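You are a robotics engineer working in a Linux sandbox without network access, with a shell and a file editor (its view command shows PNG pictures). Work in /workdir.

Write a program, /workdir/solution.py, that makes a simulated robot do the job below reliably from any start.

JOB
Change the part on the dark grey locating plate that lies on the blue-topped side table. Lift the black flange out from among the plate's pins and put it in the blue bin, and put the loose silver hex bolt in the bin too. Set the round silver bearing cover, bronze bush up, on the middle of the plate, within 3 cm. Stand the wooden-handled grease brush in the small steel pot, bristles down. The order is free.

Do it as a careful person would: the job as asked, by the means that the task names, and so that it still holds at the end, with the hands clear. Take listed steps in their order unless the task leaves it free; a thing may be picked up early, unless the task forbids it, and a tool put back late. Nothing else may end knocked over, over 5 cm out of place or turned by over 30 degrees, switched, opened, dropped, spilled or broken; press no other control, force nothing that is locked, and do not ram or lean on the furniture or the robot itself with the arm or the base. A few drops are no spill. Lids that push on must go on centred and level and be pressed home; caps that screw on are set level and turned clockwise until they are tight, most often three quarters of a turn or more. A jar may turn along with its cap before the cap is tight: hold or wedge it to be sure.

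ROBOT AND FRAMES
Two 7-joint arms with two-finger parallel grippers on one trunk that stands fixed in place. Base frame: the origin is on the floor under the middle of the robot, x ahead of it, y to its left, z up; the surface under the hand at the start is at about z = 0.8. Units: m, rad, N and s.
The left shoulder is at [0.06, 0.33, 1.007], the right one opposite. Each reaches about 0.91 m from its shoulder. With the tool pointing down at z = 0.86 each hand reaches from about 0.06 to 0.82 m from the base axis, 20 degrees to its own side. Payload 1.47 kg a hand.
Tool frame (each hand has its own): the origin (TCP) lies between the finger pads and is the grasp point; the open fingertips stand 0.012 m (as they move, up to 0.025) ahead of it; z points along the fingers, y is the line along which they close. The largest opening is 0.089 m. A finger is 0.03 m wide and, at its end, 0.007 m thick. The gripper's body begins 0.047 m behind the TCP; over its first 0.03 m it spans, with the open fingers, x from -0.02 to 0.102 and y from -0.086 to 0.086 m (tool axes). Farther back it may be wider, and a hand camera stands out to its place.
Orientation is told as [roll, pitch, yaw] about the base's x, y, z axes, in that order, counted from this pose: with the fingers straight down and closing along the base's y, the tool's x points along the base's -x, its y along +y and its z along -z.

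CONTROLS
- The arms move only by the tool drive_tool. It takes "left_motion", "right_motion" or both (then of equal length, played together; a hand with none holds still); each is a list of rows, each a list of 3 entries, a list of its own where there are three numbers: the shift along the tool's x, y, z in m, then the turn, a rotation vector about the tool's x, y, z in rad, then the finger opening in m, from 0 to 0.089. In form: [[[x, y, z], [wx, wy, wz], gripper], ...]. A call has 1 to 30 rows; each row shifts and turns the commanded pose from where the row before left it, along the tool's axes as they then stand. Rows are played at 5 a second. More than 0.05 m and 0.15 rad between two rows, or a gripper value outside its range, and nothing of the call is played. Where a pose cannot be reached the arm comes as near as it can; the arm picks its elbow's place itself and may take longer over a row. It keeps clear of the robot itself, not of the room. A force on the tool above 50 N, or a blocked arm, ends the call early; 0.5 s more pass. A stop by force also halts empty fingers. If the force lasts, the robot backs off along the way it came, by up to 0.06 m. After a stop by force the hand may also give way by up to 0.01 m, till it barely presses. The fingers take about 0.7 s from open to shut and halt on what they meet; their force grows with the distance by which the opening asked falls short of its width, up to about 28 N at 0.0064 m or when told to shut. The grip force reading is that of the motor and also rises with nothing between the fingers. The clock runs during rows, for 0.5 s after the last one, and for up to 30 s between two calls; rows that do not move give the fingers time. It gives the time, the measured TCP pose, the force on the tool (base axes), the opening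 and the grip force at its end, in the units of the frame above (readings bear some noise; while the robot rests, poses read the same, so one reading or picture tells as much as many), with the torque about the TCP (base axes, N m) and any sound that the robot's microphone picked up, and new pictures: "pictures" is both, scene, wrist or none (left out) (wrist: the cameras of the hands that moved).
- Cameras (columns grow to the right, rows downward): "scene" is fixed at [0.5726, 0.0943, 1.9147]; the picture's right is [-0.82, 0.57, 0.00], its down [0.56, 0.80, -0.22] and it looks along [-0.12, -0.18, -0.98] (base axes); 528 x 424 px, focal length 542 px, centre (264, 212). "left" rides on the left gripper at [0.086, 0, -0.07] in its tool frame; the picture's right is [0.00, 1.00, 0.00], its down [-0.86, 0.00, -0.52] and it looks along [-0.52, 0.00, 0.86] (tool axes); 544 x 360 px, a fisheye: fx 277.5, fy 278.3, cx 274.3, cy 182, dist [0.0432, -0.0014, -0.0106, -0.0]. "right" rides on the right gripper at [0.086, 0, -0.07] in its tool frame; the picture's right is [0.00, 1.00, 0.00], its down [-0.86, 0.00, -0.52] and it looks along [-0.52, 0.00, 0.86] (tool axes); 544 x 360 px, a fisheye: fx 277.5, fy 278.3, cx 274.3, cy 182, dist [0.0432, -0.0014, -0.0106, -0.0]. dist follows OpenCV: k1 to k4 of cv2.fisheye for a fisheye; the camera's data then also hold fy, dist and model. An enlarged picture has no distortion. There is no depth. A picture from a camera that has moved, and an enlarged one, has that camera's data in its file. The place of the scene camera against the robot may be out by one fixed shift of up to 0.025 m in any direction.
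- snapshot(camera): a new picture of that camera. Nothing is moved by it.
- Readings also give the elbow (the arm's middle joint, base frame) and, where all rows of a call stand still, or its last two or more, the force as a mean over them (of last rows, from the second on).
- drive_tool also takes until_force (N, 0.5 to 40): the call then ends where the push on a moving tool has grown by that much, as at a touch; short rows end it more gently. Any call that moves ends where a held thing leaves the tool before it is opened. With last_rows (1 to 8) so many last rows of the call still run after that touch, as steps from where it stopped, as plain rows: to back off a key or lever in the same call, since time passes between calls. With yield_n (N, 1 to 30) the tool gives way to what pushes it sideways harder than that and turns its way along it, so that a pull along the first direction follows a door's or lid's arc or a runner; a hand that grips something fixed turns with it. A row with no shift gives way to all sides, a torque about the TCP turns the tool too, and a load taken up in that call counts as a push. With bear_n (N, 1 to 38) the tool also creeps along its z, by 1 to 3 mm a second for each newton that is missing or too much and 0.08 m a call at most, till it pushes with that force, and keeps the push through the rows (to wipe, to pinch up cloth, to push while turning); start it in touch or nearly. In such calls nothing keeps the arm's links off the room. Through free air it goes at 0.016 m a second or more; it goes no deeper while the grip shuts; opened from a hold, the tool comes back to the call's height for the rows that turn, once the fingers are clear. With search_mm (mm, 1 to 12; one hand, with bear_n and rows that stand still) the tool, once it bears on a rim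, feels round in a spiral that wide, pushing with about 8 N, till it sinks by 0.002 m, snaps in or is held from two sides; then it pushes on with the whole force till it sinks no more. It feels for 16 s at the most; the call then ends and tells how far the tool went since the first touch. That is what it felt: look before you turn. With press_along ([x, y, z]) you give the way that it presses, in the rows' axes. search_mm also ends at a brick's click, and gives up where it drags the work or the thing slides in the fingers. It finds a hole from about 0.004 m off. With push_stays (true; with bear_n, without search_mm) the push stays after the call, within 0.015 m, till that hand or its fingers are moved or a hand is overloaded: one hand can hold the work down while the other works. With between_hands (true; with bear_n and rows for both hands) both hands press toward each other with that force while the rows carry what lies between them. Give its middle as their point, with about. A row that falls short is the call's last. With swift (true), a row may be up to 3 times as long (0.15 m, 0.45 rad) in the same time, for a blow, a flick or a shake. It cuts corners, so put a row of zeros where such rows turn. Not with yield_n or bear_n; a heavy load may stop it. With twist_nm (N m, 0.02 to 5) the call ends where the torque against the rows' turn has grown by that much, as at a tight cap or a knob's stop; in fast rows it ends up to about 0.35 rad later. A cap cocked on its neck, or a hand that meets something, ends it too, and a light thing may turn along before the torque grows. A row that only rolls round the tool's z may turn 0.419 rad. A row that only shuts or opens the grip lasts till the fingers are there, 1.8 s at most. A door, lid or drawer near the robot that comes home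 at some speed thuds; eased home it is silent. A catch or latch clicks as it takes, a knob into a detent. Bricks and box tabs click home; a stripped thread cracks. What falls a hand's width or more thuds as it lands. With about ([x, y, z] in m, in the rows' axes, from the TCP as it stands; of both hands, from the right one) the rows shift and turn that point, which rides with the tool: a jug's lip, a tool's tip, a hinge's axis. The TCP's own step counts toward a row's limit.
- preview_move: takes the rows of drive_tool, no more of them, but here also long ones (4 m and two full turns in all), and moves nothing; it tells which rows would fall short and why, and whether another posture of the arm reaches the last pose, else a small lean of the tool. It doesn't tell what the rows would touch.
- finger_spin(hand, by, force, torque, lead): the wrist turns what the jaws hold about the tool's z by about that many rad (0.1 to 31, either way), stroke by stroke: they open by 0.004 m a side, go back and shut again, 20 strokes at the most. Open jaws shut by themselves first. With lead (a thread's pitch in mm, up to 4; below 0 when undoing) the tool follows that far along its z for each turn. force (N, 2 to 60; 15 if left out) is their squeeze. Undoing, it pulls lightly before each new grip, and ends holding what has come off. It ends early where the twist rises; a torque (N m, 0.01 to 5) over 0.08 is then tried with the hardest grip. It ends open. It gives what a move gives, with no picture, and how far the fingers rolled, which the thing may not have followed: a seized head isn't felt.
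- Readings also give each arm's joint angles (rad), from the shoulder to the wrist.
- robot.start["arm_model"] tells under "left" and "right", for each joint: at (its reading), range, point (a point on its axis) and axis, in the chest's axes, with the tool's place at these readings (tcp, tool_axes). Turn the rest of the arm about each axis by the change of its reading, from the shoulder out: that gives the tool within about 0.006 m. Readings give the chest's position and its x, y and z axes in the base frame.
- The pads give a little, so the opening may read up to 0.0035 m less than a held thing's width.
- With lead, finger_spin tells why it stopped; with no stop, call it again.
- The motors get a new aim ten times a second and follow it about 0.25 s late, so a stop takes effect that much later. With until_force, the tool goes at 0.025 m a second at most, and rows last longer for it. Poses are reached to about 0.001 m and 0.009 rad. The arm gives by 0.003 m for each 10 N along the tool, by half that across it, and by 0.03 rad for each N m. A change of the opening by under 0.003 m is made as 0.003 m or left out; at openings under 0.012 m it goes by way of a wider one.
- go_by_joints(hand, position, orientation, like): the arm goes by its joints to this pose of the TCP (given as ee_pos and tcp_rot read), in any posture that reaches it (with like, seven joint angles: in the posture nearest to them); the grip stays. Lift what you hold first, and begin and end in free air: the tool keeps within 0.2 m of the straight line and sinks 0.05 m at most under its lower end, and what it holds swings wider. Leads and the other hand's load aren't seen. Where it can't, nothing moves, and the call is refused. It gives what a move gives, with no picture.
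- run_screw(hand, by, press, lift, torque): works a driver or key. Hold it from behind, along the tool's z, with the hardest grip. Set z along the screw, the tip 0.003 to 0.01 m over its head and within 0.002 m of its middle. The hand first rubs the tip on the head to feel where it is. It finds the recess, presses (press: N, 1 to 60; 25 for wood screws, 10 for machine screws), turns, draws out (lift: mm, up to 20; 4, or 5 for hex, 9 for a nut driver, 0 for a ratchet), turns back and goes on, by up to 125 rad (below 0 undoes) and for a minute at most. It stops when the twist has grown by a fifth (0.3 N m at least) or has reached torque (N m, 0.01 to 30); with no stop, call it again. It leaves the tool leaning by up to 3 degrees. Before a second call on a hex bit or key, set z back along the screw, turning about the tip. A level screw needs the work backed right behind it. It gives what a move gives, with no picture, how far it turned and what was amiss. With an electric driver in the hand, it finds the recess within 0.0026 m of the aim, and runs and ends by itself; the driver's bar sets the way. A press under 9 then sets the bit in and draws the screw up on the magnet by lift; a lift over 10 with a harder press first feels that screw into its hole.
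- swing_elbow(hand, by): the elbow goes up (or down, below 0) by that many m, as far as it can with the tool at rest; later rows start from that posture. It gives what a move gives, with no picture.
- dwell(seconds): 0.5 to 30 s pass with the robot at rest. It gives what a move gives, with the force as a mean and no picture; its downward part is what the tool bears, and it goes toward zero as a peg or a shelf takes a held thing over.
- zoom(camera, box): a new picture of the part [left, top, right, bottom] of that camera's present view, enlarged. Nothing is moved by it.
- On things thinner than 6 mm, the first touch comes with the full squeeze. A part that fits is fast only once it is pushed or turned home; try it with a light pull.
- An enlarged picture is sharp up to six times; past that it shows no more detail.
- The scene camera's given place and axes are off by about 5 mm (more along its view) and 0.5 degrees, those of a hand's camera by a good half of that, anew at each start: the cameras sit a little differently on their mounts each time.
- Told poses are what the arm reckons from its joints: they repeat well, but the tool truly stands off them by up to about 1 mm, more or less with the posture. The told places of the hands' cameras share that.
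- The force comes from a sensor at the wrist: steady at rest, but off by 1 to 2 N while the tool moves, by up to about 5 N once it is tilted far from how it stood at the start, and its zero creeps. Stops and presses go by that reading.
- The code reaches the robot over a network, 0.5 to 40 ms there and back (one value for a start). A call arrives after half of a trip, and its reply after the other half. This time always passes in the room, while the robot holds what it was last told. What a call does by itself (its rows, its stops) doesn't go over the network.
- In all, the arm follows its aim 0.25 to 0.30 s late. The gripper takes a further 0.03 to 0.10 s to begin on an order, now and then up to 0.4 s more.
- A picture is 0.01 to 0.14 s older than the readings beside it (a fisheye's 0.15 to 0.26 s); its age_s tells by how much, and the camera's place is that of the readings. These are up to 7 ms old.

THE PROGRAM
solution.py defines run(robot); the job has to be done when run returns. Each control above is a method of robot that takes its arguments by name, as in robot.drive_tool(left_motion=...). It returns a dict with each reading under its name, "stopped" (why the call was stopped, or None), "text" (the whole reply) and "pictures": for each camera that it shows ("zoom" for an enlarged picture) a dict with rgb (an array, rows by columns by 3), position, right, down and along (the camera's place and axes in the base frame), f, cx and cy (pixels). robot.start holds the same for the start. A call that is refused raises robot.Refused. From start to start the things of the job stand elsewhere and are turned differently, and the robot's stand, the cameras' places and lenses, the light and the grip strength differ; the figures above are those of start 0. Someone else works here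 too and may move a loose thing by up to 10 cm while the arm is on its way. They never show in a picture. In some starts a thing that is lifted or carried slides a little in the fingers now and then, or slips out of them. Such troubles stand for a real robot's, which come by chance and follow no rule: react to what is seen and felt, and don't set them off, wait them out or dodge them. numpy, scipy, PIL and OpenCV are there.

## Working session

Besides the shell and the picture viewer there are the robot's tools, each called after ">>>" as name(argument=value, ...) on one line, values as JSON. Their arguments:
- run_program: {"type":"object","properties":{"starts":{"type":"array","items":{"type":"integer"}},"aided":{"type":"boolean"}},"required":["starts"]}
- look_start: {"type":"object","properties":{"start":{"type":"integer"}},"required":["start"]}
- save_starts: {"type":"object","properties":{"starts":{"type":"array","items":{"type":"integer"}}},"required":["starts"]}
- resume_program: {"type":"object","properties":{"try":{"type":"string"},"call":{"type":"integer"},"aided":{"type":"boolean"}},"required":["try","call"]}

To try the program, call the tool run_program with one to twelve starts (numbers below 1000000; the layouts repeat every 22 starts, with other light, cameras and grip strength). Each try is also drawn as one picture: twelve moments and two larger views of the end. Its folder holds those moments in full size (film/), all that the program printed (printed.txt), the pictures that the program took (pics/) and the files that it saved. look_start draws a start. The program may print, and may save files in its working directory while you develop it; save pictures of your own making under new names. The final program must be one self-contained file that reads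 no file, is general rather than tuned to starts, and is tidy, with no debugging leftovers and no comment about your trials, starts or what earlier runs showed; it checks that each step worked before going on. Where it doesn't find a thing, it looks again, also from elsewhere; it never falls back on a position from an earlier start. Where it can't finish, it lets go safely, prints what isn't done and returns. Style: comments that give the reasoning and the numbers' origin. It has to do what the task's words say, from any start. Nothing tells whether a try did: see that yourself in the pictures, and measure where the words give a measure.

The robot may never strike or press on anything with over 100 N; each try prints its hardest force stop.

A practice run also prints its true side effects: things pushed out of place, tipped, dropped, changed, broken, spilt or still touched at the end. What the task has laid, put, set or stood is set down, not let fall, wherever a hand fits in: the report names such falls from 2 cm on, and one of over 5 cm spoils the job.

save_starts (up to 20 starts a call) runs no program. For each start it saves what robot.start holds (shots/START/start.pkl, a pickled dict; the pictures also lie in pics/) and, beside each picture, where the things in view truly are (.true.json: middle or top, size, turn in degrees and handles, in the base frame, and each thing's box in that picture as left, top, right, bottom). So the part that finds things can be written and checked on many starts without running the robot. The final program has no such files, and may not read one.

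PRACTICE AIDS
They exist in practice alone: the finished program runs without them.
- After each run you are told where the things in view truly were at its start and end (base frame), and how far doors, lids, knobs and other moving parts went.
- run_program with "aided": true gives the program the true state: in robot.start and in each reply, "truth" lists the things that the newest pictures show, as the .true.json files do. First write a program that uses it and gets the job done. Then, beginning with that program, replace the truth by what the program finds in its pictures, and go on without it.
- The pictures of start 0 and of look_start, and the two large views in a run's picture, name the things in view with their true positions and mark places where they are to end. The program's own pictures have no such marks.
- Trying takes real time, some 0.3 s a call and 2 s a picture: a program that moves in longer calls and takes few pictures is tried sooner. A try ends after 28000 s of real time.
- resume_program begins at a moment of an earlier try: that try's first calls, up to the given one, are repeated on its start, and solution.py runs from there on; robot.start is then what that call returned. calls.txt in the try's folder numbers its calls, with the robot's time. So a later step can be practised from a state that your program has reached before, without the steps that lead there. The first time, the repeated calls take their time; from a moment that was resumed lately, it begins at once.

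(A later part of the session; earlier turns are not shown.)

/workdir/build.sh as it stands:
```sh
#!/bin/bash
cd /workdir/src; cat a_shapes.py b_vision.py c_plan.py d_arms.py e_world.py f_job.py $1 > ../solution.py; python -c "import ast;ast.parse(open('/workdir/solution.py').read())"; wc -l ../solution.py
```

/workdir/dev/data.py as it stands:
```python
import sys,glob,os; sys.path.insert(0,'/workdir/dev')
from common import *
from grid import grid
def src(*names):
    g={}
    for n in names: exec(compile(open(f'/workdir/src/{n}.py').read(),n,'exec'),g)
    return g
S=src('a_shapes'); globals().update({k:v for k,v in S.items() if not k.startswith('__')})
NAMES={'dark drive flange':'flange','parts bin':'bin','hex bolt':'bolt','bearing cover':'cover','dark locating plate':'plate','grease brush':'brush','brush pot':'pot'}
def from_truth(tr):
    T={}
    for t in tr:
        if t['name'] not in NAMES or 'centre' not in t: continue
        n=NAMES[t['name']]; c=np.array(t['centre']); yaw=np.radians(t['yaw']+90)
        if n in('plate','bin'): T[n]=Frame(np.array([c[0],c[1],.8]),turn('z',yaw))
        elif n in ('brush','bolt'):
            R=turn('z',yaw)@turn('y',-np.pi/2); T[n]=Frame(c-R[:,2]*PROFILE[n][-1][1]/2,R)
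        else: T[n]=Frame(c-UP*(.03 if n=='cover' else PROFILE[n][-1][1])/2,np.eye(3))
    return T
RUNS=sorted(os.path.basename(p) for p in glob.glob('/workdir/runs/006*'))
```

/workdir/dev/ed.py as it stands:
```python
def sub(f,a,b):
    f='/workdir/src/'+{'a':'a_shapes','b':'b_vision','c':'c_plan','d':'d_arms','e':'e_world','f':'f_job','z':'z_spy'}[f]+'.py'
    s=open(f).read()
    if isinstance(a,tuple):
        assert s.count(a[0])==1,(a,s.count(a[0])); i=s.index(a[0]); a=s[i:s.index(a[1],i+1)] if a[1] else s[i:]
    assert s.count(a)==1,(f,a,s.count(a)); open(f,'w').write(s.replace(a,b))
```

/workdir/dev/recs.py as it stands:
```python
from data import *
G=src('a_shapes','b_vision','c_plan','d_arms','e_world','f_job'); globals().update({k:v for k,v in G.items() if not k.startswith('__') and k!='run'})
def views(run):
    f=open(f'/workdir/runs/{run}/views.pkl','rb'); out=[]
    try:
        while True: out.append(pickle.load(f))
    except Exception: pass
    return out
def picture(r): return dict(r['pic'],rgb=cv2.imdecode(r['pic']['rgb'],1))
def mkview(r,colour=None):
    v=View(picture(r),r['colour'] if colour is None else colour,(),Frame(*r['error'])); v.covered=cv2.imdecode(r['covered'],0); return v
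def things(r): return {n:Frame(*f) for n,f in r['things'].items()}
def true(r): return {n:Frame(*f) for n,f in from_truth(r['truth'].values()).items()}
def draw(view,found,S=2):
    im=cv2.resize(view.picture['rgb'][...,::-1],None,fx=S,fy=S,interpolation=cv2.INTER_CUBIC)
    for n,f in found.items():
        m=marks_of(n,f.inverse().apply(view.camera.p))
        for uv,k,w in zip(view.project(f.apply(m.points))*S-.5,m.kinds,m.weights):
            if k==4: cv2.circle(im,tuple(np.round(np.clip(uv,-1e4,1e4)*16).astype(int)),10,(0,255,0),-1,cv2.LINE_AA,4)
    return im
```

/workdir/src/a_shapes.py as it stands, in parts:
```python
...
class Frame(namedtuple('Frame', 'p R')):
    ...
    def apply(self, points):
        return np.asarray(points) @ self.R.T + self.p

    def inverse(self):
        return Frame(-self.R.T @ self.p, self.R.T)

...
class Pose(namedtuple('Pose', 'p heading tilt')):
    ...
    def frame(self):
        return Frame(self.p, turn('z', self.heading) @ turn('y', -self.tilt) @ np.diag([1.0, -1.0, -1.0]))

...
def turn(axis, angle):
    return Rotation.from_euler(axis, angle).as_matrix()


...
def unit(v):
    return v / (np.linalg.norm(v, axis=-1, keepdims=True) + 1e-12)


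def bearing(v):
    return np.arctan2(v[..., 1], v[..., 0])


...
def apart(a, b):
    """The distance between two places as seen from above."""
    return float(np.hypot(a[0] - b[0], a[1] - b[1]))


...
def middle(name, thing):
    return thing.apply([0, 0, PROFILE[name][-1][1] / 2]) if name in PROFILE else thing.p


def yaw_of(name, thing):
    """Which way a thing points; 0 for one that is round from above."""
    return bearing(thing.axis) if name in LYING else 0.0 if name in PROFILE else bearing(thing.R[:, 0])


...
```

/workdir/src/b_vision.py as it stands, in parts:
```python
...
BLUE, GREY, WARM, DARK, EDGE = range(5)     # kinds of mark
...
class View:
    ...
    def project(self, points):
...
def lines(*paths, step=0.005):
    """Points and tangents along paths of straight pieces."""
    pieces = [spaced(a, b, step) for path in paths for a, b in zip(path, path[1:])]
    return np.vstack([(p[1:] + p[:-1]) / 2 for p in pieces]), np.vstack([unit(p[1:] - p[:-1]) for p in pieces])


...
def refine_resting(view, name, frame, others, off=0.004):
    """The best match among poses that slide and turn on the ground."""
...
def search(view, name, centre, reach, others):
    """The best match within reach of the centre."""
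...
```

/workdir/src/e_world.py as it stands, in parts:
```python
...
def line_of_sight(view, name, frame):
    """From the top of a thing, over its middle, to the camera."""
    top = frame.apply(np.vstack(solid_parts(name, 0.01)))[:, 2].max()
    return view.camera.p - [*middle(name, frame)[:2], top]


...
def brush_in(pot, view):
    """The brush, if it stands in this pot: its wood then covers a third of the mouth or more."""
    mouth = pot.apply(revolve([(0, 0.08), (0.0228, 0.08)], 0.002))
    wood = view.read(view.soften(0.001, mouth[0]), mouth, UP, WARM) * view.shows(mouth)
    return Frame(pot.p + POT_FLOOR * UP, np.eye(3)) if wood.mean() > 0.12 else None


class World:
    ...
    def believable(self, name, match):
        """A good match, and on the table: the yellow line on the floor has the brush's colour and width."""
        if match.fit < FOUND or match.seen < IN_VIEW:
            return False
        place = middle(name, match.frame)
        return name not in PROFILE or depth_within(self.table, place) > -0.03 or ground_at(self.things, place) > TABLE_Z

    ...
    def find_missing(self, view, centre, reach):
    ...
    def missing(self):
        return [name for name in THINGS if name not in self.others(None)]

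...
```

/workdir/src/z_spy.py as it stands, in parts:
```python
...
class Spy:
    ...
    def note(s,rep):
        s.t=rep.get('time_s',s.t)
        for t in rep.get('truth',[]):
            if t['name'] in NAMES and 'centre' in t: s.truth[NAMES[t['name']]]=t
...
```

```bash
cd /workdir; grep -n -E 'bolt|SETB' runs/011_start42/log.txt | cut -c1-190 | head -70; echo; grep -n -E 'bolt|SETB' runs/011_start44/log.txt | cut -c1-190 | head -40
```

```text
34: 90 151.0 PLAN bolt staged left room 10 h263 t-20 [ 0.375 -0.007  0.828] -> left room 20 h-110 t-20 [0.69  0.174 0.829]
35: 92 163.9 look left bolt pla 2 bin 1 fla 1 cov 1 pot 1 bru 2 bol 1
36: 94 168.7 look left bolt pla 2 bin 1 fla 1 cov 1 pot 1 bru 2 bol 3
37: 96 171.0 PLAN bolt staged left room 14 h262 t-20 [ 0.375 -0.011  0.828] -> left room 20 h-110 t-20 [0.69  0.174 0.829]
38: 98 174.7 look left bolt pla 2 bin 1 fla 1 cov 1 pot 1 bru 2 bol 1
39:100 180.1 look left bolt pla 2 bin 1 fla 1 cov 1 pot 1 bru 2 bol 4
40:102 182.3 PLAN bolt staged left room 14 h278 t-20 [ 0.378 -0.012  0.828] -> left room 20 h-110 t-20 [0.69  0.174 0.829]
41:104 185.6 look left bolt pla 2 bin 1 fla 1 cov 1 pot 1 bru 2 bol 1
42:105 185.6 PLAN bolt staged left room 14 h264 t-30 [ 0.376 -0.01   0.829] -> left room 20 h-110 t-30 [0.689 0.173 0.83 ]
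43:107 190.1 look left bolt pla 2 bin 1 fla 1 cov 1 pot 1 bru 2 bol 1
44:109 194.9 look left bolt pla 2 bin 1 fla 1 cov 1 pot 1 bru 2 bol 4
45:111 197.2 PLAN bolt staged left room 14 h262 t-20 [ 0.375 -0.011  0.828] -> left room 20 h-110 t-20 [0.69  0.174 0.829]
46:113 201.1 look left bolt pla 2 bin 1 fla 1 cov 1 pot 1 bru 2 bol 1
47:115 206.2 look left bolt pla 2 bin 1 fla 1 cov 1 pot 1 bru 2 bol 4
48:116 208.5 SETBACK in transfer the bolt does not stay where it was seen
50:123 214.8 PLAN bolt staged left room 10 h261 t-20 [ 0.377 -0.008  0.828] -> left room 20 h-110 t-20 [0.69  0.174 0.829]
51:125 226.0 look left bolt pla 2 bin 1 fla 1 cov 1 pot 1 bru 2 bol 2
52:127 230.9 look left bolt pla 2 bin 1 fla 1 cov 1 pot 1 bru 2 bol 3
53:129 233.2 PLAN bolt staged left room 14 h262 t-20 [ 0.376 -0.011  0.828] -> left room 20 h-110 t-20 [0.69  0.174 0.829]
54:131 236.4 look left bolt pla 2 bin 1 fla 1 cov 1 pot 1 bru 2 bol 1
55:133 241.8 look left bolt pla 2 bin 1 fla 1 cov 1 pot 1 bru 2 bol 5
56:135 244.0 PLAN bolt staged left room 14 h278 t-20 [ 0.379 -0.012  0.828] -> left room 20 h-110 t-20 [0.69  0.174 0.829]
57:137 247.2 look left bolt pla 2 bin 1 fla 1 cov 1 pot 1 bru 2 bol 1
58:138 247.2 PLAN bolt staged left room 14 h264 t-30 [ 0.376 -0.01   0.829] -> left room 20 h-110 t-30 [0.689 0.173 0.83 ]
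59:140 251.5 look left bolt pla 2 bin 1 fla 1 cov 1 pot 1 bru 2 bol 1
60:142 256.2 look left bolt pla 2 bin 1 fla 1 cov 1 pot 1 bru 2 bol 4
61:144 258.4 PLAN bolt staged left room 14 h263 t-20 [ 0.376 -0.011  0.828] -> left room 20 h-110 t-20 [0.69  0.174 0.829]
62:146 262.2 look left bolt pla 2 bin 1 fla 1 cov 1 pot 1 bru 2 bol 1
63:148 267.3 look left bolt pla 2 bin 1 fla 1 cov 1 pot 1 bru 2 bol 5
64:149 269.6 SETBACK in transfer the bolt does not stay where it was seen
66:156 275.9 PLAN bolt staged right room 14 h441 t45 [ 0.376 -0.012  0.828] -> right room 20 h50 t45 [ 0.431 -0.054  0.829]
67:158 287.3 look right bolt pla 2 bin 1 fla 2 cov 1 pot 1 bru 2 bol 1
68:160 291.9 look right bolt pla 2 bin 1 fla 3 cov 1 pot 1 bru 2 bol 1
69:162 295.3 look right bolt pla 2 bin 1 fla 3 cov 1 pot 1 bru 2 bol 0
72:164 300.3 SETBACK in transfer stopped in row 14 (right hand): the held thing left the tool; the commanded pose is now the measured one
74:172 307.5 PLAN bolt  left room 20 h-176 t0 [ 0.448 -0.069  0.826] -> left room 10 h0 t0 [0.387 0.105 0.83 ]
75:175 321.5 look left bolt pla 2 bin 1 fla 3 cov 1 pot 1 bru 1 bol 0
76:177 326.4 look left bolt pla 2 bin 1 fla 3 cov 1 pot 1 bru 1 bol 1
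77:179 329.8 look left bolt pla 2 bin 1 fla 3 cov 1 pot 1 bru 1 bol 2
87:199 355.3 DONE bolt
105:227 394.4 SETBACK in transfer the cover slipped out of the fingers

34: 85 147.4 PLAN bolt staged left room 6 h274 t-10 [ 0.325 -0.007  0.827] -> left room 20 h-50 t-10 [ 0.405 -0.05   0.828]
35: 87 160.4 look left bolt pla 3 bin 2 fla 1 cov 2 pot 0 bru 1 bol 2
36: 89 165.3 look left bolt pla 3 bin 2 fla 1 cov 2 pot 0 bru 1 bol 1
37: 91 168.8 look left bolt pla 3 bin 2 fla 1 cov 2 pot 0 bru 1 bol 3
38: 93 171.5 PLAN bolt staged left room 6 h268 t-5 [ 0.326 -0.016  0.826] -> left room 20 h-50 t-5 [ 0.409 -0.055  0.827]
39: 95 175.5 look left bolt pla 3 bin 2 fla 1 cov 2 pot 1 bru 1 bol 2
40: 97 180.7 look left bolt pla 3 bin 2 fla 1 cov 2 pot 0 bru 1 bol 4
41: 99 183.0 PLAN bolt staged left room 6 h273 t-10 [ 0.329 -0.004  0.827] -> left room 20 h-50 t-10 [ 0.401 -0.046  0.828]
42:101 186.6 look left bolt pla 3 bin 2 fla 1 cov 2 pot 0 bru 1 bol 2
43:102 186.6 PLAN bolt  left room 6 h220 t-10 [ 0.322 -0.008  0.829] -> left room 8 h0 t-10 [0.351 0.12  0.833]
44:104 191.9 look left bolt pla 3 bin 2 fla 1 cov 2 pot 1 bru 1 bol 1
45:105 191.9 PLAN bolt staged left room 8 h273 t-10 [ 0.326 -0.008  0.827] -> left room 20 h-50 t-10 [ 0.405 -0.05   0.828]
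46:107 197.2 look left bolt pla 3 bin 2 fla 1 cov 2 pot 0 bru 1 bol 1
47:109 202.2 look left bolt pla 3 bin 2 fla 1 cov 2 pot 0 bru 1 bol 1
48:111 205.6 look left bolt pla 3 bin 2 fla 1 cov 2 pot 0 bru 1 bol 1
55:123 226.2 DONE bolt
57:131 234.7 PLAN bolt  right room 20 h27 t0 [ 0.399 -0.053  0.826] -> right room 10 h0 t0 [0.328 0.121 0.83 ]
58:133 245.9 look right bolt pla 3 bin 2 fla 1 cov 2 pot 0 bru 0 bol 0
59:135 250.7 look right bolt pla 3 bin 2 fla 1 cov 2 pot 0 bru 0 bol 0
60:137 254.1 look right bolt pla 3 bin 2 fla 1 cov 2 pot 0 bru 0 bol 1
69:157 276.2 DONE bolt
```

```bash
cd /workdir/dev; cat > t_b2.py <<'E'
from recs import *
ims=[]
for run,ns in (('011_start42',(92,94,100)),('011_start44',(89,91,97))):
  for r in views(run):
    if r['n'] not in ns or r['cam']=='scene': continue
    v=mkview(r); T=things(r); o={n:f for n,f in T.items() if n!='bolt'}
    m=refine_resting(v,'bolt',T['bolt'],o); s=search(v,'bolt',middle('bolt',T['bolt']),.14,o)
    t=r['truth']['bolt']
    sight=line_of_sight(v,'bolt',m.frame)
    print(run,r['n'],'fit %.2f seen %.2f'%(m.fit,m.seen),(middle('bolt',m.frame)-t['centre']).round(4),np.degrees(yaw_of('bolt',m.frame)).round(),'| %.2f'%s.fit,(middle('bolt',s.frame)-t['centre']).round(4),np.degrees(yaw_of('bolt',s.frame)).round(),t['yaw'],'elev',np.degrees(np.arcsin(unit(sight)[2])).round(),np.linalg.norm(sight).round(3))
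    im=draw(v,{'bolt':m.frame},4); u,w=(v.project(middle('bolt',m.frame))*4).astype(int)
    im=np.pad(im,((300,300),(300,300),(0,0)))[w+75:w+525,u+75:u+525]; ims.append(im)
cv2.imwrite('../view/g.png',np.vstack([np.hstack(ims[:3]),np.hstack(ims[3:])]))
E
python t_b2.py
```

```text
011_start42 92 fit 0.85 seen 1.00 [ 0.0004 -0.0006  0.001 ] 173.0 | 0.85 [ 0.0006 -0.0007  0.001 ] 173.0 -90.0 elev 61.0 0.217
011_start42 94 fit 0.69 seen 1.00 [-0.0006 -0.0033  0.001 ] 160.0 | 0.70 [ 0.0006 -0.0037  0.001 ] 5.0 -90.0 elev 44.0 0.143
011_start42 100 fit 0.67 seen 1.00 [-0.0001 -0.0004  0.001 ] 175.0 | 0.72 [ 0.0024 -0.0038  0.001 ] 8.0 -90.0 elev 43.0 0.145
011_start44 89 fit 0.60 seen 1.00 [ 0.0007 -0.0004  0.001 ] 175.0 | 0.62 [ 0.0028 -0.0026  0.001 ] 2.0 -90.0 elev 51.0 0.149
011_start44 91 fit 0.67 seen 0.97 [ 0.0012 -0.0027  0.001 ] 166.0 | 0.68 [ 0.001  -0.0029  0.001 ] 165.0 -90.0 elev 33.0 0.11
011_start44 97 fit 0.59 seen 1.00 [ 0.0011 -0.0004  0.001 ] 175.0 | 0.64 [ 0.0031 -0.0024  0.001 ] 3.0 -90.0 elev 52.0 0.156
```

View /workdir/view/g.png

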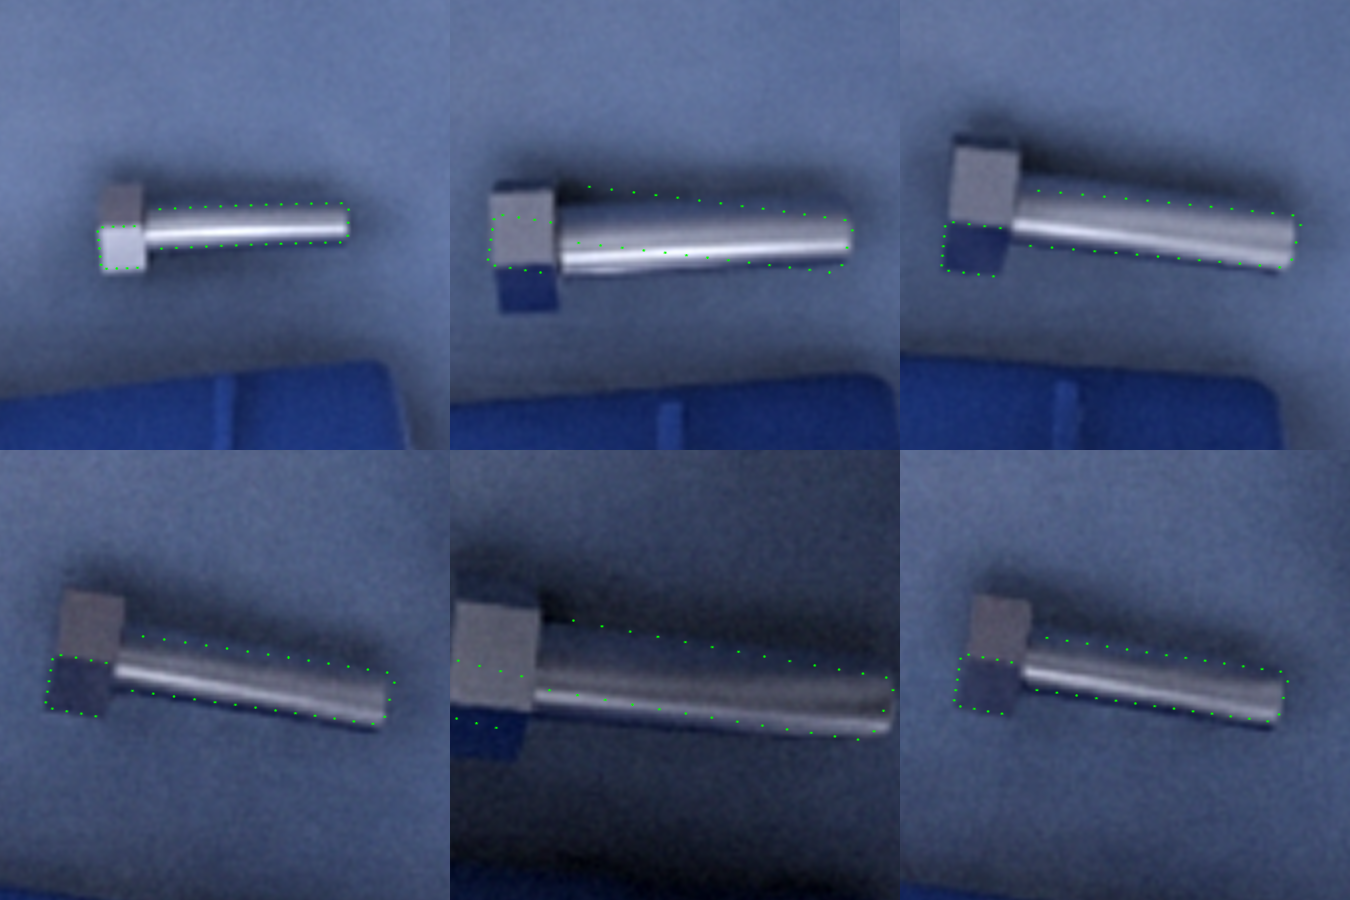

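```bash
cd /workdir/dev; cat > t_b3.py <<'E'
from recs import *
rows=[]
for run in sorted(os.listdir('../runs')):
  if run[:3] not in ('009','011'): continue
  ns={int(l.split()[0]) for l in open(f'../runs/{run}/log.txt') if re.search(r'look \w+ bolt',l)} if (re:=__import__('re')) else 0
  out=[]
  for r in views(run):
    if r['n'] not in ns or r['cam']=='scene' or len(out)>=9: continue
    v=mkview(r); T=things(r); o={n:f for n,f in T.items() if n!='bolt'}
    if 'bolt' not in T: continue
    m=refine_resting(v,'bolt',T['bolt'],o); s=search(v,'bolt',middle('bolt',T['bolt']),.05,o)
    if s.fit>m.fit+.04: m=s
    t=r['truth']['bolt']; e=apart(middle('bolt',m.frame),t['centre'])*1000
    b=np.degrees(bearing(m.frame.inverse().apply(v.camera.p)))
    out.append('%.2f/%.0f/y%.0f/b%.0f'%(m.fit,e,np.degrees(yaw_of('bolt',m.frame)),b)); rows.append((m.fit,e,abs(b)))
  if len(sys.argv)>1: print(run,*out)
rows=np.array(rows); 
for sel in (rows[:,2]<29,rows[:,2]>=29):
    x=rows[sel]; print(len(x),'fit',x[:,0].mean().round(3),x[:,0].min().round(2),'err med',np.median(x[:,1]).round(2),'>2.5:',(x[:,1]>2.5).sum())
E
python t_b3.py; python - <<'E'
from ed import sub
sub('b',("    # The bolt lies with its x up","    def band"),"""    # The bolt lies with its x up and its tip 3 mm down. It looks grey only where it mirrors the room and not the table:
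    # on the head's top, on the next face if seen from aside, and on the shank in a band half way round toward the eye.
""")
sub('b',"""    head = [(0.008, y, z) for y, z in ((-0.0046, 0.008), (-0.0046, 0), (0.0046, 0), (0.0046, 0.008))]
""","""    def faces(path, step):
        angles = (0, np.copysign(np.pi / 3, bearing(eye))) if abs(bearing(eye)) > np.pi / 6 else (0,)
        return lines(*[np.array(path) @ turn('z', angle).T for angle in angles], step=step)

    head = [(0.008, y, z) for y, z in ((-0.0046, 0.008), (-0.0046, 0), (0.0046, 0), (0.0046, 0.008))]
""")
sub('b',"""(EDGE, 2, lines(head, step=0.002))""","""(EDGE, 2, faces(head, 0.002))""")
sub('b',"""lines([(0.008, -0.004, 0.004), (0.008, 0.004, 0.004)], step=0.001)""","""faces([(0.008, -0.004, 0.004), (0.008, 0.004, 0.004)], 0.001)""")
E
python t_b3.py v
```

```text
70 fit 0.835 0.61 err med 1.08 >2.5: 1
22 fit 0.729 0.6 err med 1.32 >2.5: 9
009_start22 0.82/0/y174/b-24 0.69/1/y175/b-37 0.86/1/y175/b-25 0.84/1/y172/b-19 0.82/2/y170/b22 0.82/2/y76/b0 0.83/1/y76/b-0 0.61/2/y76/b-1
009_start23 0.82/1/y173/b-2 0.83/1/y172/b1 0.84/1/y171/b1
009_start26 0.81/0/y173/b-2 0.80/1/y174/b-1 0.84/2/y173/b0
009_start27 0.81/1/y173/b-16 0.81/1/y174/b-27 0.78/1/y174/b-42
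009_start28 0.83/1/y173/b-2 0.84/1/y173/b-2 0.87/1/y173/b-2
009_start32 0.82/2/y173/b5 0.85/1/y172/b8 0.85/1/y171/b12
009_start34 0.85/1/y173/b-0 0.83/1/y172/b-0 0.84/2/y172/b0
009_start35 0.86/1/y173/b-0 0.86/1/y172/b0 0.86/4/y171/b-2
009_start38 0.77/1/y173/b-19 0.75/1/y174/b-34 0.72/4/y176/b-53
009_start40 0.84/0/y173/b-0 0.84/1/y172/b-1 0.87/2/y171/b-1
009_start42 0.84/1/y174/b-28 0.76/1/y175/b-45 0.82/1/y174/b-29 0.75/0/y174/b-45 0.83/1/y174/b-29 0.77/1/y176/b-45 0.84/0/y174/b-29 0.76/0/y174/b-45 0.83/0/y174/b-29
009_start43
011_start27 0.83/1/y173/b-17 0.81/1/y174/b-28 0.77/1/y173/b-43
011_start42 0.85/1/y173/b-28 0.75/1/y174/b-45 0.84/1/y175/b-29 0.75/1/y174/b-44 0.80/1/y174/b-28 0.81/1/y173/b-32 0.79/1/y176/b-51 0.84/1/y173/b-29 0.73/1/y174/b-44
011_start43 0.87/1/y173/b-1 0.87/1/y172/b1 0.88/2/y173/b1
011_start44 0.75/2/y175/b-23 0.68/1/y175/b-37 0.73/1/y175/b-54 0.79/2/y175/b-24 0.67/1/y175/b-36 0.76/2/y175/b-22 0.82/1/y171/b-19 0.77/1/y174/b-23 0.67/1/y174/b-36
011_start46 0.88/1/y172/b-1 0.86/1/y172/b-1 0.88/1/y172/b-1
011_start47 0.85/2/y172/b0 0.85/1/y173/b-0 0.88/1/y171/b1
011_start51 0.85/1/y173/b-1 0.85/0/y172/b2 0.87/1/y173/b2
011_start52 0.85/1/y172/b0 0.84/1/y172/b-0 0.84/1/y171/b-0
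011_start53 0.87/1/y172/b0 0.85/0/y172/b1 0.87/1/y170/b-1
011_start58 0.86/1/y172/b-1 0.86/1/y173/b-1 0.86/1/y173/b-1
011_start59 0.80/0/y173/b1 0.79/1/y172/b-0 0.83/1/y172/b1
011_start61 0.84/2/y173/b-1 0.85/1/y173/b1 0.88/2/y172/b2
70 fit 0.835 0.61 err med 1.08 >2.5: 1
22 fit 0.757 0.67 err med 0.79 >2.5: 1
```

```bash
cd /workdir/dev; python - <<'E'
from ed import sub
sub('e',("    def find_missing","    def missing"),'''    def find_missing(self, view, centre, reach):
        for name in self.missing():
            match = search(view, name, centre, reach, self.others(name))
            if name in self.last_seen:
                brush = name == 'pot' and brush_in(self.last_seen[name], view)
                others = dict(self.things, brush=brush) if brush else self.others(name)
                stayed = refine_resting(view, name, self.last_seen[name], others)
                if self.believable(name, stayed) and stayed.fit > match.fit - 0.05:
                    match, self.things[name] = stayed, self.last_seen[name]
            if self.believable(name, match):
                self.note(name, match, view)
        if 'brush' in self.missing() and 'pot' in self.things:
            self.standing_brush = brush_in(self.things['pot'], view)

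''')
E
cd ..; ./build.sh z_spy.py
```

```text
1500 ../solution.py
```

>>> run_program(starts=[53,67,70,72,76,77,78,79,82,84,85,86], aided=true)

```text
start 53: the program ran to its end; ended at 296 s after 167 calls; force stops 0; side effects: none; picture: runs/012_start53/film.png
truly, at the start (base frame, m): dark drive flange middle [0.83, -0.1, 0.846], turned -90.0 degrees; parts bin middle [0.49, 0.154, 0.862], turned -25.0 degrees; hex bolt middle [0.426, -0.057, 0.807], turned -90.0 degrees; bearing cover middle [0.613, -0.26, 0.815], turned 12.0 degrees; dark locating plate middle [0.83, -0.1, 0.846], turned -90.0 degrees; grease brush middle [0.41, -0.205, 0.811], turned -90.0 degrees; brush pot top [0.53, -0.042, 0.804], turned 139.0 degrees; brush pot middle [0.53, -0.042, 0.84], turned 139.0 degrees; bronze bush of cover one middle [0.613, -0.26, 0.834], slid to 0.0 (shut 0.0, open 0.014)
truly, at the end (base frame, m): dark drive flange middle [0.511, 0.187, 0.836], turned -95.0 degrees; parts bin middle [0.49, 0.154, 0.862], turned -25.0 degrees; hex bolt middle [0.46, 0.092, 0.811], turned 148.0 degrees; bearing cover middle [0.83, -0.098, 0.829], turned 52.0 degrees; dark locating plate middle [0.83, -0.1, 0.846], turned -90.0 degrees; grease brush middle [0.529, -0.043, 0.886], turned 118.0 degrees; brush pot top [0.53, -0.042, 0.804], turned 139.0 degrees
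truly, parts that move: bronze bush of cover one slides from 0 (shut) to 14 (open) mm: 0 at the start, 0 to 0 on the way, 0 at the end

start 67: the program ran to its end; ended at 304 s after 171 calls; force stops 0; side effects: none; picture: runs/012_start67/film.png
truly, at the start (base frame, m): dark drive flange middle [0.78, -0.05, 0.846], turned -90.0 degrees; parts bin middle [0.511, 0.217, 0.862], turned -14.0 degrees; hex bolt middle [0.376, -0.007, 0.807], turned -90.0 degrees; bearing cover middle [0.542, -0.203, 0.815], turned 16.0 degrees; dark locating plate middle [0.78, -0.05, 0.846], turned -90.0 degrees; grease brush middle [0.36, -0.155, 0.811], turned -90.0 degrees; brush pot top [0.591, 0.014, 0.804], turned 152.0 degrees; bronze bush of cover one middle [0.542, -0.203, 0.834], slid to 0.0 (shut 0.0, open 0.014)
truly, at the end (base frame, m): dark drive flange middle [0.519, 0.254, 0.836], turned -45.0 degrees; parts bin middle [0.511, 0.217, 0.862], turned -14.0 degrees; hex bolt middle [0.495, 0.149, 0.811], turned -162.0 degrees; bearing cover middle [0.781, -0.05, 0.829], turned 61.0 degrees; dark locating plate middle [0.78, -0.05, 0.846], turned -90.0 degrees; grease brush middle [0.591, 0.015, 0.886], turned 138.0 degrees; brush pot top [0.591, 0.014, 0.804], turned 152.0 degrees
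truly, parts that move: bronze bush of cover one slides from 0 (shut) to 14 (open) mm: 0 at the start, 0 to 0 on the way, 0 at the end

start 70: the program ran to its end; ended at 386 s after 220 calls; force stops 0; side effects: none; picture: runs/012_start70/film.png
truly, at the start (base frame, m): dark drive flange middle [0.78, -0.05, 0.846], turned -90.0 degrees; parts bin middle [0.535, 0.235, 0.862], turned 107.0 degrees; hex bolt middle [0.376, -0.007, 0.807], turned -90.0 degrees; bearing cover middle [0.579, -0.149, 0.815], turned -46.0 degrees; dark locating plate middle [0.78, -0.05, 0.846], turned -90.0 degrees; grease brush middle [0.36, -0.155, 0.811], turned -90.0 degrees; brush pot top [0.577, -0.005, 0.804], turned -145.0 degrees; bronze bush of cover one middle [0.579, -0.149, 0.834], slid to 0.0 (shut 0.0, open 0.014)
truly, at the end (base frame, m): dark drive flange middle [0.506, 0.229, 0.836], turned -45.0 degrees; parts bin middle [0.535, 0.235, 0.862], turned 107.0 degrees; hex bolt middle [0.603, 0.255, 0.811], turned 110.0 degrees; bearing cover middle [0.781, -0.049, 0.829], turned -16.0 degrees; dark locating plate middle [0.78, -0.05, 0.846], turned -90.0 degrees; grease brush middle [0.577, -0.005, 0.886], turned 136.0 degrees; brush pot top [0.577, -0.005, 0.804], turned -145.0 degrees
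truly, parts that move: bronze bush of cover one slides from 0 (shut) to 14 (open) mm: 0 at the start, 0 to 0 on the way, 0 at the end
Setback: stopped in row 7 (left hand): the held thing left the tool
Setback: stopped in row 8 (left hand): the held thing left the tool
Setback: stopped in row 8 (left hand): the held thing left the tool

start 72: the program ran to its end; ended at 268 s after 161 calls; force stops 0; side effects: none; picture: runs/012_start72/film.png
truly, at the start (base frame, m): dark drive flange middle [0.73, -0.1, 0.846], turned -90.0 degrees; parts bin middle [0.473, 0.211, 0.862], turned 95.0 degrees; hex bolt middle [0.326, -0.057, 0.807], turned -90.0 degrees; bearing cover middle [0.483, -0.172, 0.815], turned -148.0 degrees; dark locating plate middle [0.73, -0.1, 0.846], turned -90.0 degrees; grease brush middle [0.31, -0.205, 0.811], turned -90.0 degrees; brush pot top [0.508, -0.053, 0.804], turned -19.0 degrees; brush pot middle [0.508, -0.053, 0.84], turned -19.0 degrees; bronze bush of cover one middle [0.483, -0.172, 0.834], slid to 0.0 (shut 0.0, open 0.014)
truly, at the end (base frame, m): dark drive flange middle [0.442, 0.209, 0.836], turned -37.0 degrees; parts bin middle [0.473, 0.211, 0.862], turned 95.0 degrees; hex bolt middle [0.543, 0.219, 0.811], turned -92.0 degrees; bearing cover middle [0.731, -0.102, 0.829], turned -147.0 degrees; dark locating plate middle [0.73, -0.1, 0.846], turned -90.0 degrees; grease brush middle [0.508, -0.054, 0.886], turned 130.0 degrees; brush pot top [0.508, -0.053, 0.804], turned -19.0 degrees
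truly, parts that move: bronze bush of cover one slides from 0 (shut) to 14 (open) mm: 0 at the start, 0 to 0 on the way, 0 at the end
Setback: the flange is not where it was

start 76: the program ran to its end; ended at 288 s after 164 calls; force stops 0; side effects: none; picture: runs/012_start76/film.png
truly, at the start (base frame, m): dark drive flange middle [0.78, -0.05, 0.846], turned -90.0 degrees; parts bin middle [0.504, 0.163, 0.862], turned 161.0 degrees; hex bolt middle [0.376, -0.007, 0.807], turned -90.0 degrees; bearing cover middle [0.589, -0.158, 0.815], turned 110.0 degrees; dark locating plate middle [0.78, -0.05, 0.846], turned -90.0 degrees; grease brush middle [0.36, -0.155, 0.811], turned -90.0 degrees; brush pot top [0.665, 0.155, 0.804], turned -88.0 degrees; bronze bush of cover one middle [0.589, -0.158, 0.834], slid to 0.0 (shut 0.0, open 0.014)
truly, at the end (base frame, m): dark drive flange middle [0.492, 0.133, 0.836], turned -70.0 degrees; parts bin middle [0.504, 0.163, 0.862], turned 160.0 degrees; hex bolt middle [0.531, 0.232, 0.811], turned -32.0 degrees; bearing cover middle [0.78, -0.05, 0.829], turned 140.0 degrees; dark locating plate middle [0.78, -0.05, 0.846], turned -90.0 degrees; grease brush middle [0.663, 0.153, 0.886], turned 148.0 degrees; brush pot top [0.665, 0.155, 0.804], turned -88.0 degrees
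truly, parts that move: bronze bush of cover one slides from 0 (shut) to 14 (open) mm: 0 at the start, 0 to 0 on the way, 0 at the end

start 77: the program ran to its end; ended at 353 s after 202 calls; force stops 0; side effects: none; picture: runs/012_start77/film.png
truly, at the start (base frame, m): dark drive flange middle [0.78, -0.05, 0.846], turned -90.0 degrees; parts bin middle [0.5, 0.167, 0.862], turned -138.0 degrees; hex bolt middle [0.376, -0.007, 0.807], turned -90.0 degrees; bearing cover middle [0.403, -0.234, 0.815], turned 103.0 degrees; dark locating plate middle [0.78, -0.05, 0.846], turned -90.0 degrees; grease brush middle [0.36, -0.155, 0.811], turned -90.0 degrees; brush pot top [0.606, -0.195, 0.804], turned 30.0 degrees; bronze bush of cover one middle [0.403, -0.234, 0.834], slid to 0.0 (shut 0.0, open 0.014); brush pot middle [0.606, -0.195, 0.84], turned 30.0 degrees
truly, at the end (base frame, m): dark drive flange middle [0.523, 0.146, 0.836], turned -15.0 degrees; parts bin middle [0.5, 0.167, 0.862], turned -138.0 degrees; hex bolt middle [0.455, 0.217, 0.811], turned -120.0 degrees; bearing cover middle [0.781, -0.05, 0.829], turned 72.0 degrees; dark locating plate middle [0.78, -0.05, 0.846], turned -90.0 degrees; grease brush middle [0.606, -0.193, 0.886], turned -11.0 degrees; brush pot top [0.606, -0.195, 0.804], turned 30.0 degrees
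truly, parts that move: bronze bush of cover one slides from 0 (shut) to 14 (open) mm: 0 at the start, 0 to 0 on the way, 0 at the end
Setback: stopped in row 9 (left hand): the held thing left the tool
Setback: stopped in row 7 (right hand): the held thing left the tool

start 78: the program ran to its end; ended at 292 s after 164 calls; force stops 0; side effects: none; picture: runs/012_start78/film.png
truly, at the start (base frame, m): dark drive flange middle [0.73, -0.05, 0.846], turned -90.0 degrees; parts bin middle [0.465, 0.218, 0.862], turned -18.0 degrees; hex bolt middle [0.326, -0.007, 0.807], turned -90.0 degrees; bearing cover middle [0.465, -0.194, 0.815], turned -43.0 degrees; dark locating plate middle [0.73, -0.05, 0.846], turned -90.0 degrees; grease brush middle [0.31, -0.155, 0.811], turned -90.0 degrees; brush pot top [0.535, 0.019, 0.804], turned -33.0 degrees; bronze bush of cover one middle [0.465, -0.194, 0.834], slid to 0.0 (shut 0.0, open 0.014)
truly, at the end (base frame, m): dark drive flange middle [0.479, 0.253, 0.836], turned 30.0 degrees; parts bin middle [0.465, 0.218, 0.862], turned -18.0 degrees; hex bolt middle [0.444, 0.152, 0.811], turned -22.0 degrees; bearing cover middle [0.731, -0.051, 0.829], turned -44.0 degrees; dark locating plate middle [0.73, -0.05, 0.846], turned -90.0 degrees; grease brush middle [0.535, 0.018, 0.886], turned 148.0 degrees; brush pot top [0.535, 0.019, 0.804], turned -33.0 degrees
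truly, parts that move: bronze bush of cover one slides from 0 (shut) to 14 (open) mm: 0 at the start, 0 to 0 on the way, 0 at the end

start 79: the program ran to its end; ended at 338 s after 190 calls; force stops 0; side effects: none; picture: runs/012_start79/film.png
truly, at the start (base frame, m): dark drive flange middle [0.78, -0.05, 0.846], turned -90.0 degrees; parts bin middle [0.471, 0.169, 0.862], turned 86.0 degrees; hex bolt middle [0.376, -0.007, 0.807], turned -90.0 degrees; bearing cover middle [0.544, -0.22, 0.815], turned 124.0 degrees; dark locating plate middle [0.78, -0.05, 0.846], turned -90.0 degrees; grease brush middle [0.36, -0.155, 0.811], turned -90.0 degrees; brush pot top [0.483, -0.02, 0.804], turned -19.0 degrees; brush pot middle [0.483, -0.02, 0.84], turned -19.0 degrees; bronze bush of cover one middle [0.544, -0.22, 0.834], slid to 0.0 (shut 0.0, open 0.014)
truly, at the end (base frame, m): dark drive flange middle [0.434, 0.174, 0.836], turned 85.0 degrees; parts bin middle [0.471, 0.169, 0.862], turned 86.0 degrees; hex bolt middle [0.526, 0.157, 0.811], turned 68.0 degrees; bearing cover middle [0.782, -0.048, 0.829], turned 163.0 degrees; dark locating plate middle [0.78, -0.05, 0.846], turned -90.0 degrees; grease brush middle [0.483, -0.021, 0.886], turned 139.0 degrees; brush pot top [0.483, -0.02, 0.804], turned -19.0 degrees
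truly, parts that move: bronze bush of cover one slides from 0 (shut) to 14 (open) mm: 0 at the start, 0 to 0 on the way, 0 at the end
Setback: stopped in row 7 (left hand): the held thing left the tool

start 82: the program ran to its end; ended at 291 s after 169 calls; force stops 0; side effects: none; picture: runs/012_start82/film.png
truly, at the start (base frame, m): dark drive flange middle [0.78, -0.05, 0.846], turned -90.0 degrees; parts bin middle [0.401, 0.172, 0.862], turned 164.0 degrees; hex bolt middle [0.376, -0.007, 0.807], turned -90.0 degrees; bearing cover middle [0.573, -0.102, 0.815], turned 31.0 degrees; dark locating plate middle [0.78, -0.05, 0.846], turned -90.0 degrees; grease brush middle [0.36, -0.155, 0.811], turned -90.0 degrees; brush pot top [0.453, -0.081, 0.804], turned -82.0 degrees; brush pot middle [0.453, -0.081, 0.84], turned -82.0 degrees; bronze bush of cover one middle [0.573, -0.102, 0.834], slid to 0.0 (shut 0.0, open 0.014)
truly, at the end (base frame, m): dark drive flange middle [0.388, 0.142, 0.836], turned 15.0 degrees; parts bin middle [0.401, 0.172, 0.862], turned 164.0 degrees; hex bolt middle [0.426, 0.234, 0.811], turned -21.0 degrees; bearing cover middle [0.78, -0.05, 0.829], turned -38.0 degrees; dark locating plate middle [0.78, -0.05, 0.846], turned -90.0 degrees; grease brush middle [0.453, -0.08, 0.886], turned -48.0 degrees; brush pot top [0.453, -0.081, 0.804], turned -82.0 degrees
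truly, parts that move: bronze bush of cover one slides from 0 (shut) to 14 (open) mm: 0 at the start, 0 to 0 on the way, 0 at the end

start 84: the program ran to its end; ended at 341 s after 203 calls; force stops 0; side effects: none; picture: runs/012_start84/film.png
truly, at the start (base frame, m): dark drive flange middle [0.78, 0.0, 0.846], turned -90.0 degrees; parts bin middle [0.424, 0.247, 0.862], turned -96.0 degrees; hex bolt middle [0.376, 0.043, 0.807], turned -90.0 degrees; bearing cover middle [0.544, -0.153, 0.815], turned 47.0 degrees; dark locating plate middle [0.78, 0.0, 0.846], turned -90.0 degrees; grease brush middle [0.36, -0.105, 0.811], turned -90.0 degrees; brush pot top [0.565, -0.022, 0.804], turned 120.0 degrees; bronze bush of cover one middle [0.544, -0.153, 0.834], slid to 0.0 (shut 0.0, open 0.014); brush pot middle [0.565, -0.022, 0.84], turned 120.0 degrees
truly, at the end (base frame, m): dark drive flange middle [0.461, 0.24, 0.836], turned -125.0 degrees; parts bin middle [0.424, 0.247, 0.862], turned -96.0 degrees; hex bolt middle [0.364, 0.254, 0.811], turned -72.0 degrees; bearing cover middle [0.781, 0.0, 0.829], turned 67.0 degrees; dark locating plate middle [0.78, 0.0, 0.846], turned -90.0 degrees; grease brush middle [0.567, -0.02, 0.886], turned -19.0 degrees; brush pot top [0.565, -0.022, 0.804], turned 120.0 degrees
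truly, parts that move: bronze bush of cover one slides from 0 (shut) to 14 (open) mm: 0 at the start, 0 to 0 on the way, 0 at the end

start 85: the program ran to its end; ended at 263 s after 147 calls; force stops 0; side effects: none; picture: runs/012_start85/film.png
truly, at the start (base frame, m): dark drive flange middle [0.78, -0.05, 0.846], turned -90.0 degrees; parts bin middle [0.43, 0.239, 0.862], turned -86.0 degrees; hex bolt middle [0.376, -0.007, 0.807], turned -90.0 degrees; bearing cover middle [0.538, -0.202, 0.815], turned 128.0 degrees; dark locating plate middle [0.78, -0.05, 0.846], turned -90.0 degrees; grease brush middle [0.36, -0.155, 0.811], turned -90.0 degrees; brush pot middle [0.46, 0.004, 0.84], turned 78.0 degrees; bronze bush of cover one middle [0.538, -0.202, 0.834], slid to 0.0 (shut 0.0, open 0.014)
truly, at the end (base frame, m): dark drive flange middle [0.469, 0.243, 0.836], turned -56.0 degrees; parts bin middle [0.43, 0.239, 0.862], turned -86.0 degrees; hex bolt middle [0.367, 0.235, 0.811], turned 108.0 degrees; bearing cover middle [0.78, -0.049, 0.829], turned 115.0 degrees; dark locating plate middle [0.78, -0.05, 0.846], turned -90.0 degrees; grease brush middle [0.461, 0.004, 0.886], turned -49.0 degrees; brush pot top [0.46, 0.004, 0.804], turned 78.0 degrees
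truly, parts that move: bronze bush of cover one slides from 0 (shut) to 14 (open) mm: 0 at the start, 0 to 0 on the way, 0 at the end

start 86: the program ran to its end; ended at 342 s after 197 calls; force stops 0; side effects: none; picture: runs/012_start86/film.png
truly, at the start (base frame, m): dark drive flange middle [0.78, -0.05, 0.846], turned -90.0 degrees; parts bin middle [0.459, 0.104, 0.862], turned -90.0 degrees; hex bolt middle [0.376, -0.007, 0.807], turned -90.0 degrees; bearing cover middle [0.53, -0.207, 0.815], turned -12.0 degrees; dark locating plate middle [0.78, -0.05, 0.846], turned -90.0 degrees; grease brush middle [0.36, -0.155, 0.811], turned -90.0 degrees; brush pot top [0.535, -0.048, 0.804], turned 85.0 degrees; bronze bush of cover one middle [0.53, -0.207, 0.834], slid to 0.0 (shut 0.0, open 0.014); brush pot middle [0.535, -0.048, 0.84], turned 85.0 degrees
truly, at the end (base frame, m): dark drive flange middle [0.489, 0.102, 0.836], turned -105.0 degrees; parts bin middle [0.459, 0.104, 0.862], turned -90.0 degrees; hex bolt middle [0.39, 0.102, 0.811], turned 88.0 degrees; bearing cover middle [0.782, -0.049, 0.829], turned 29.0 degrees; dark locating plate middle [0.78, -0.05, 0.846], turned -90.0 degrees; grease brush middle [0.534, -0.049, 0.886], turned 138.0 degrees; brush pot top [0.535, -0.048, 0.804], turned 85.0 degrees
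truly, parts that move: bronze bush of cover one slides from 0 (shut) to 14 (open) mm: 0 at the start, 0 to 0 on the way, 0 at the end
```

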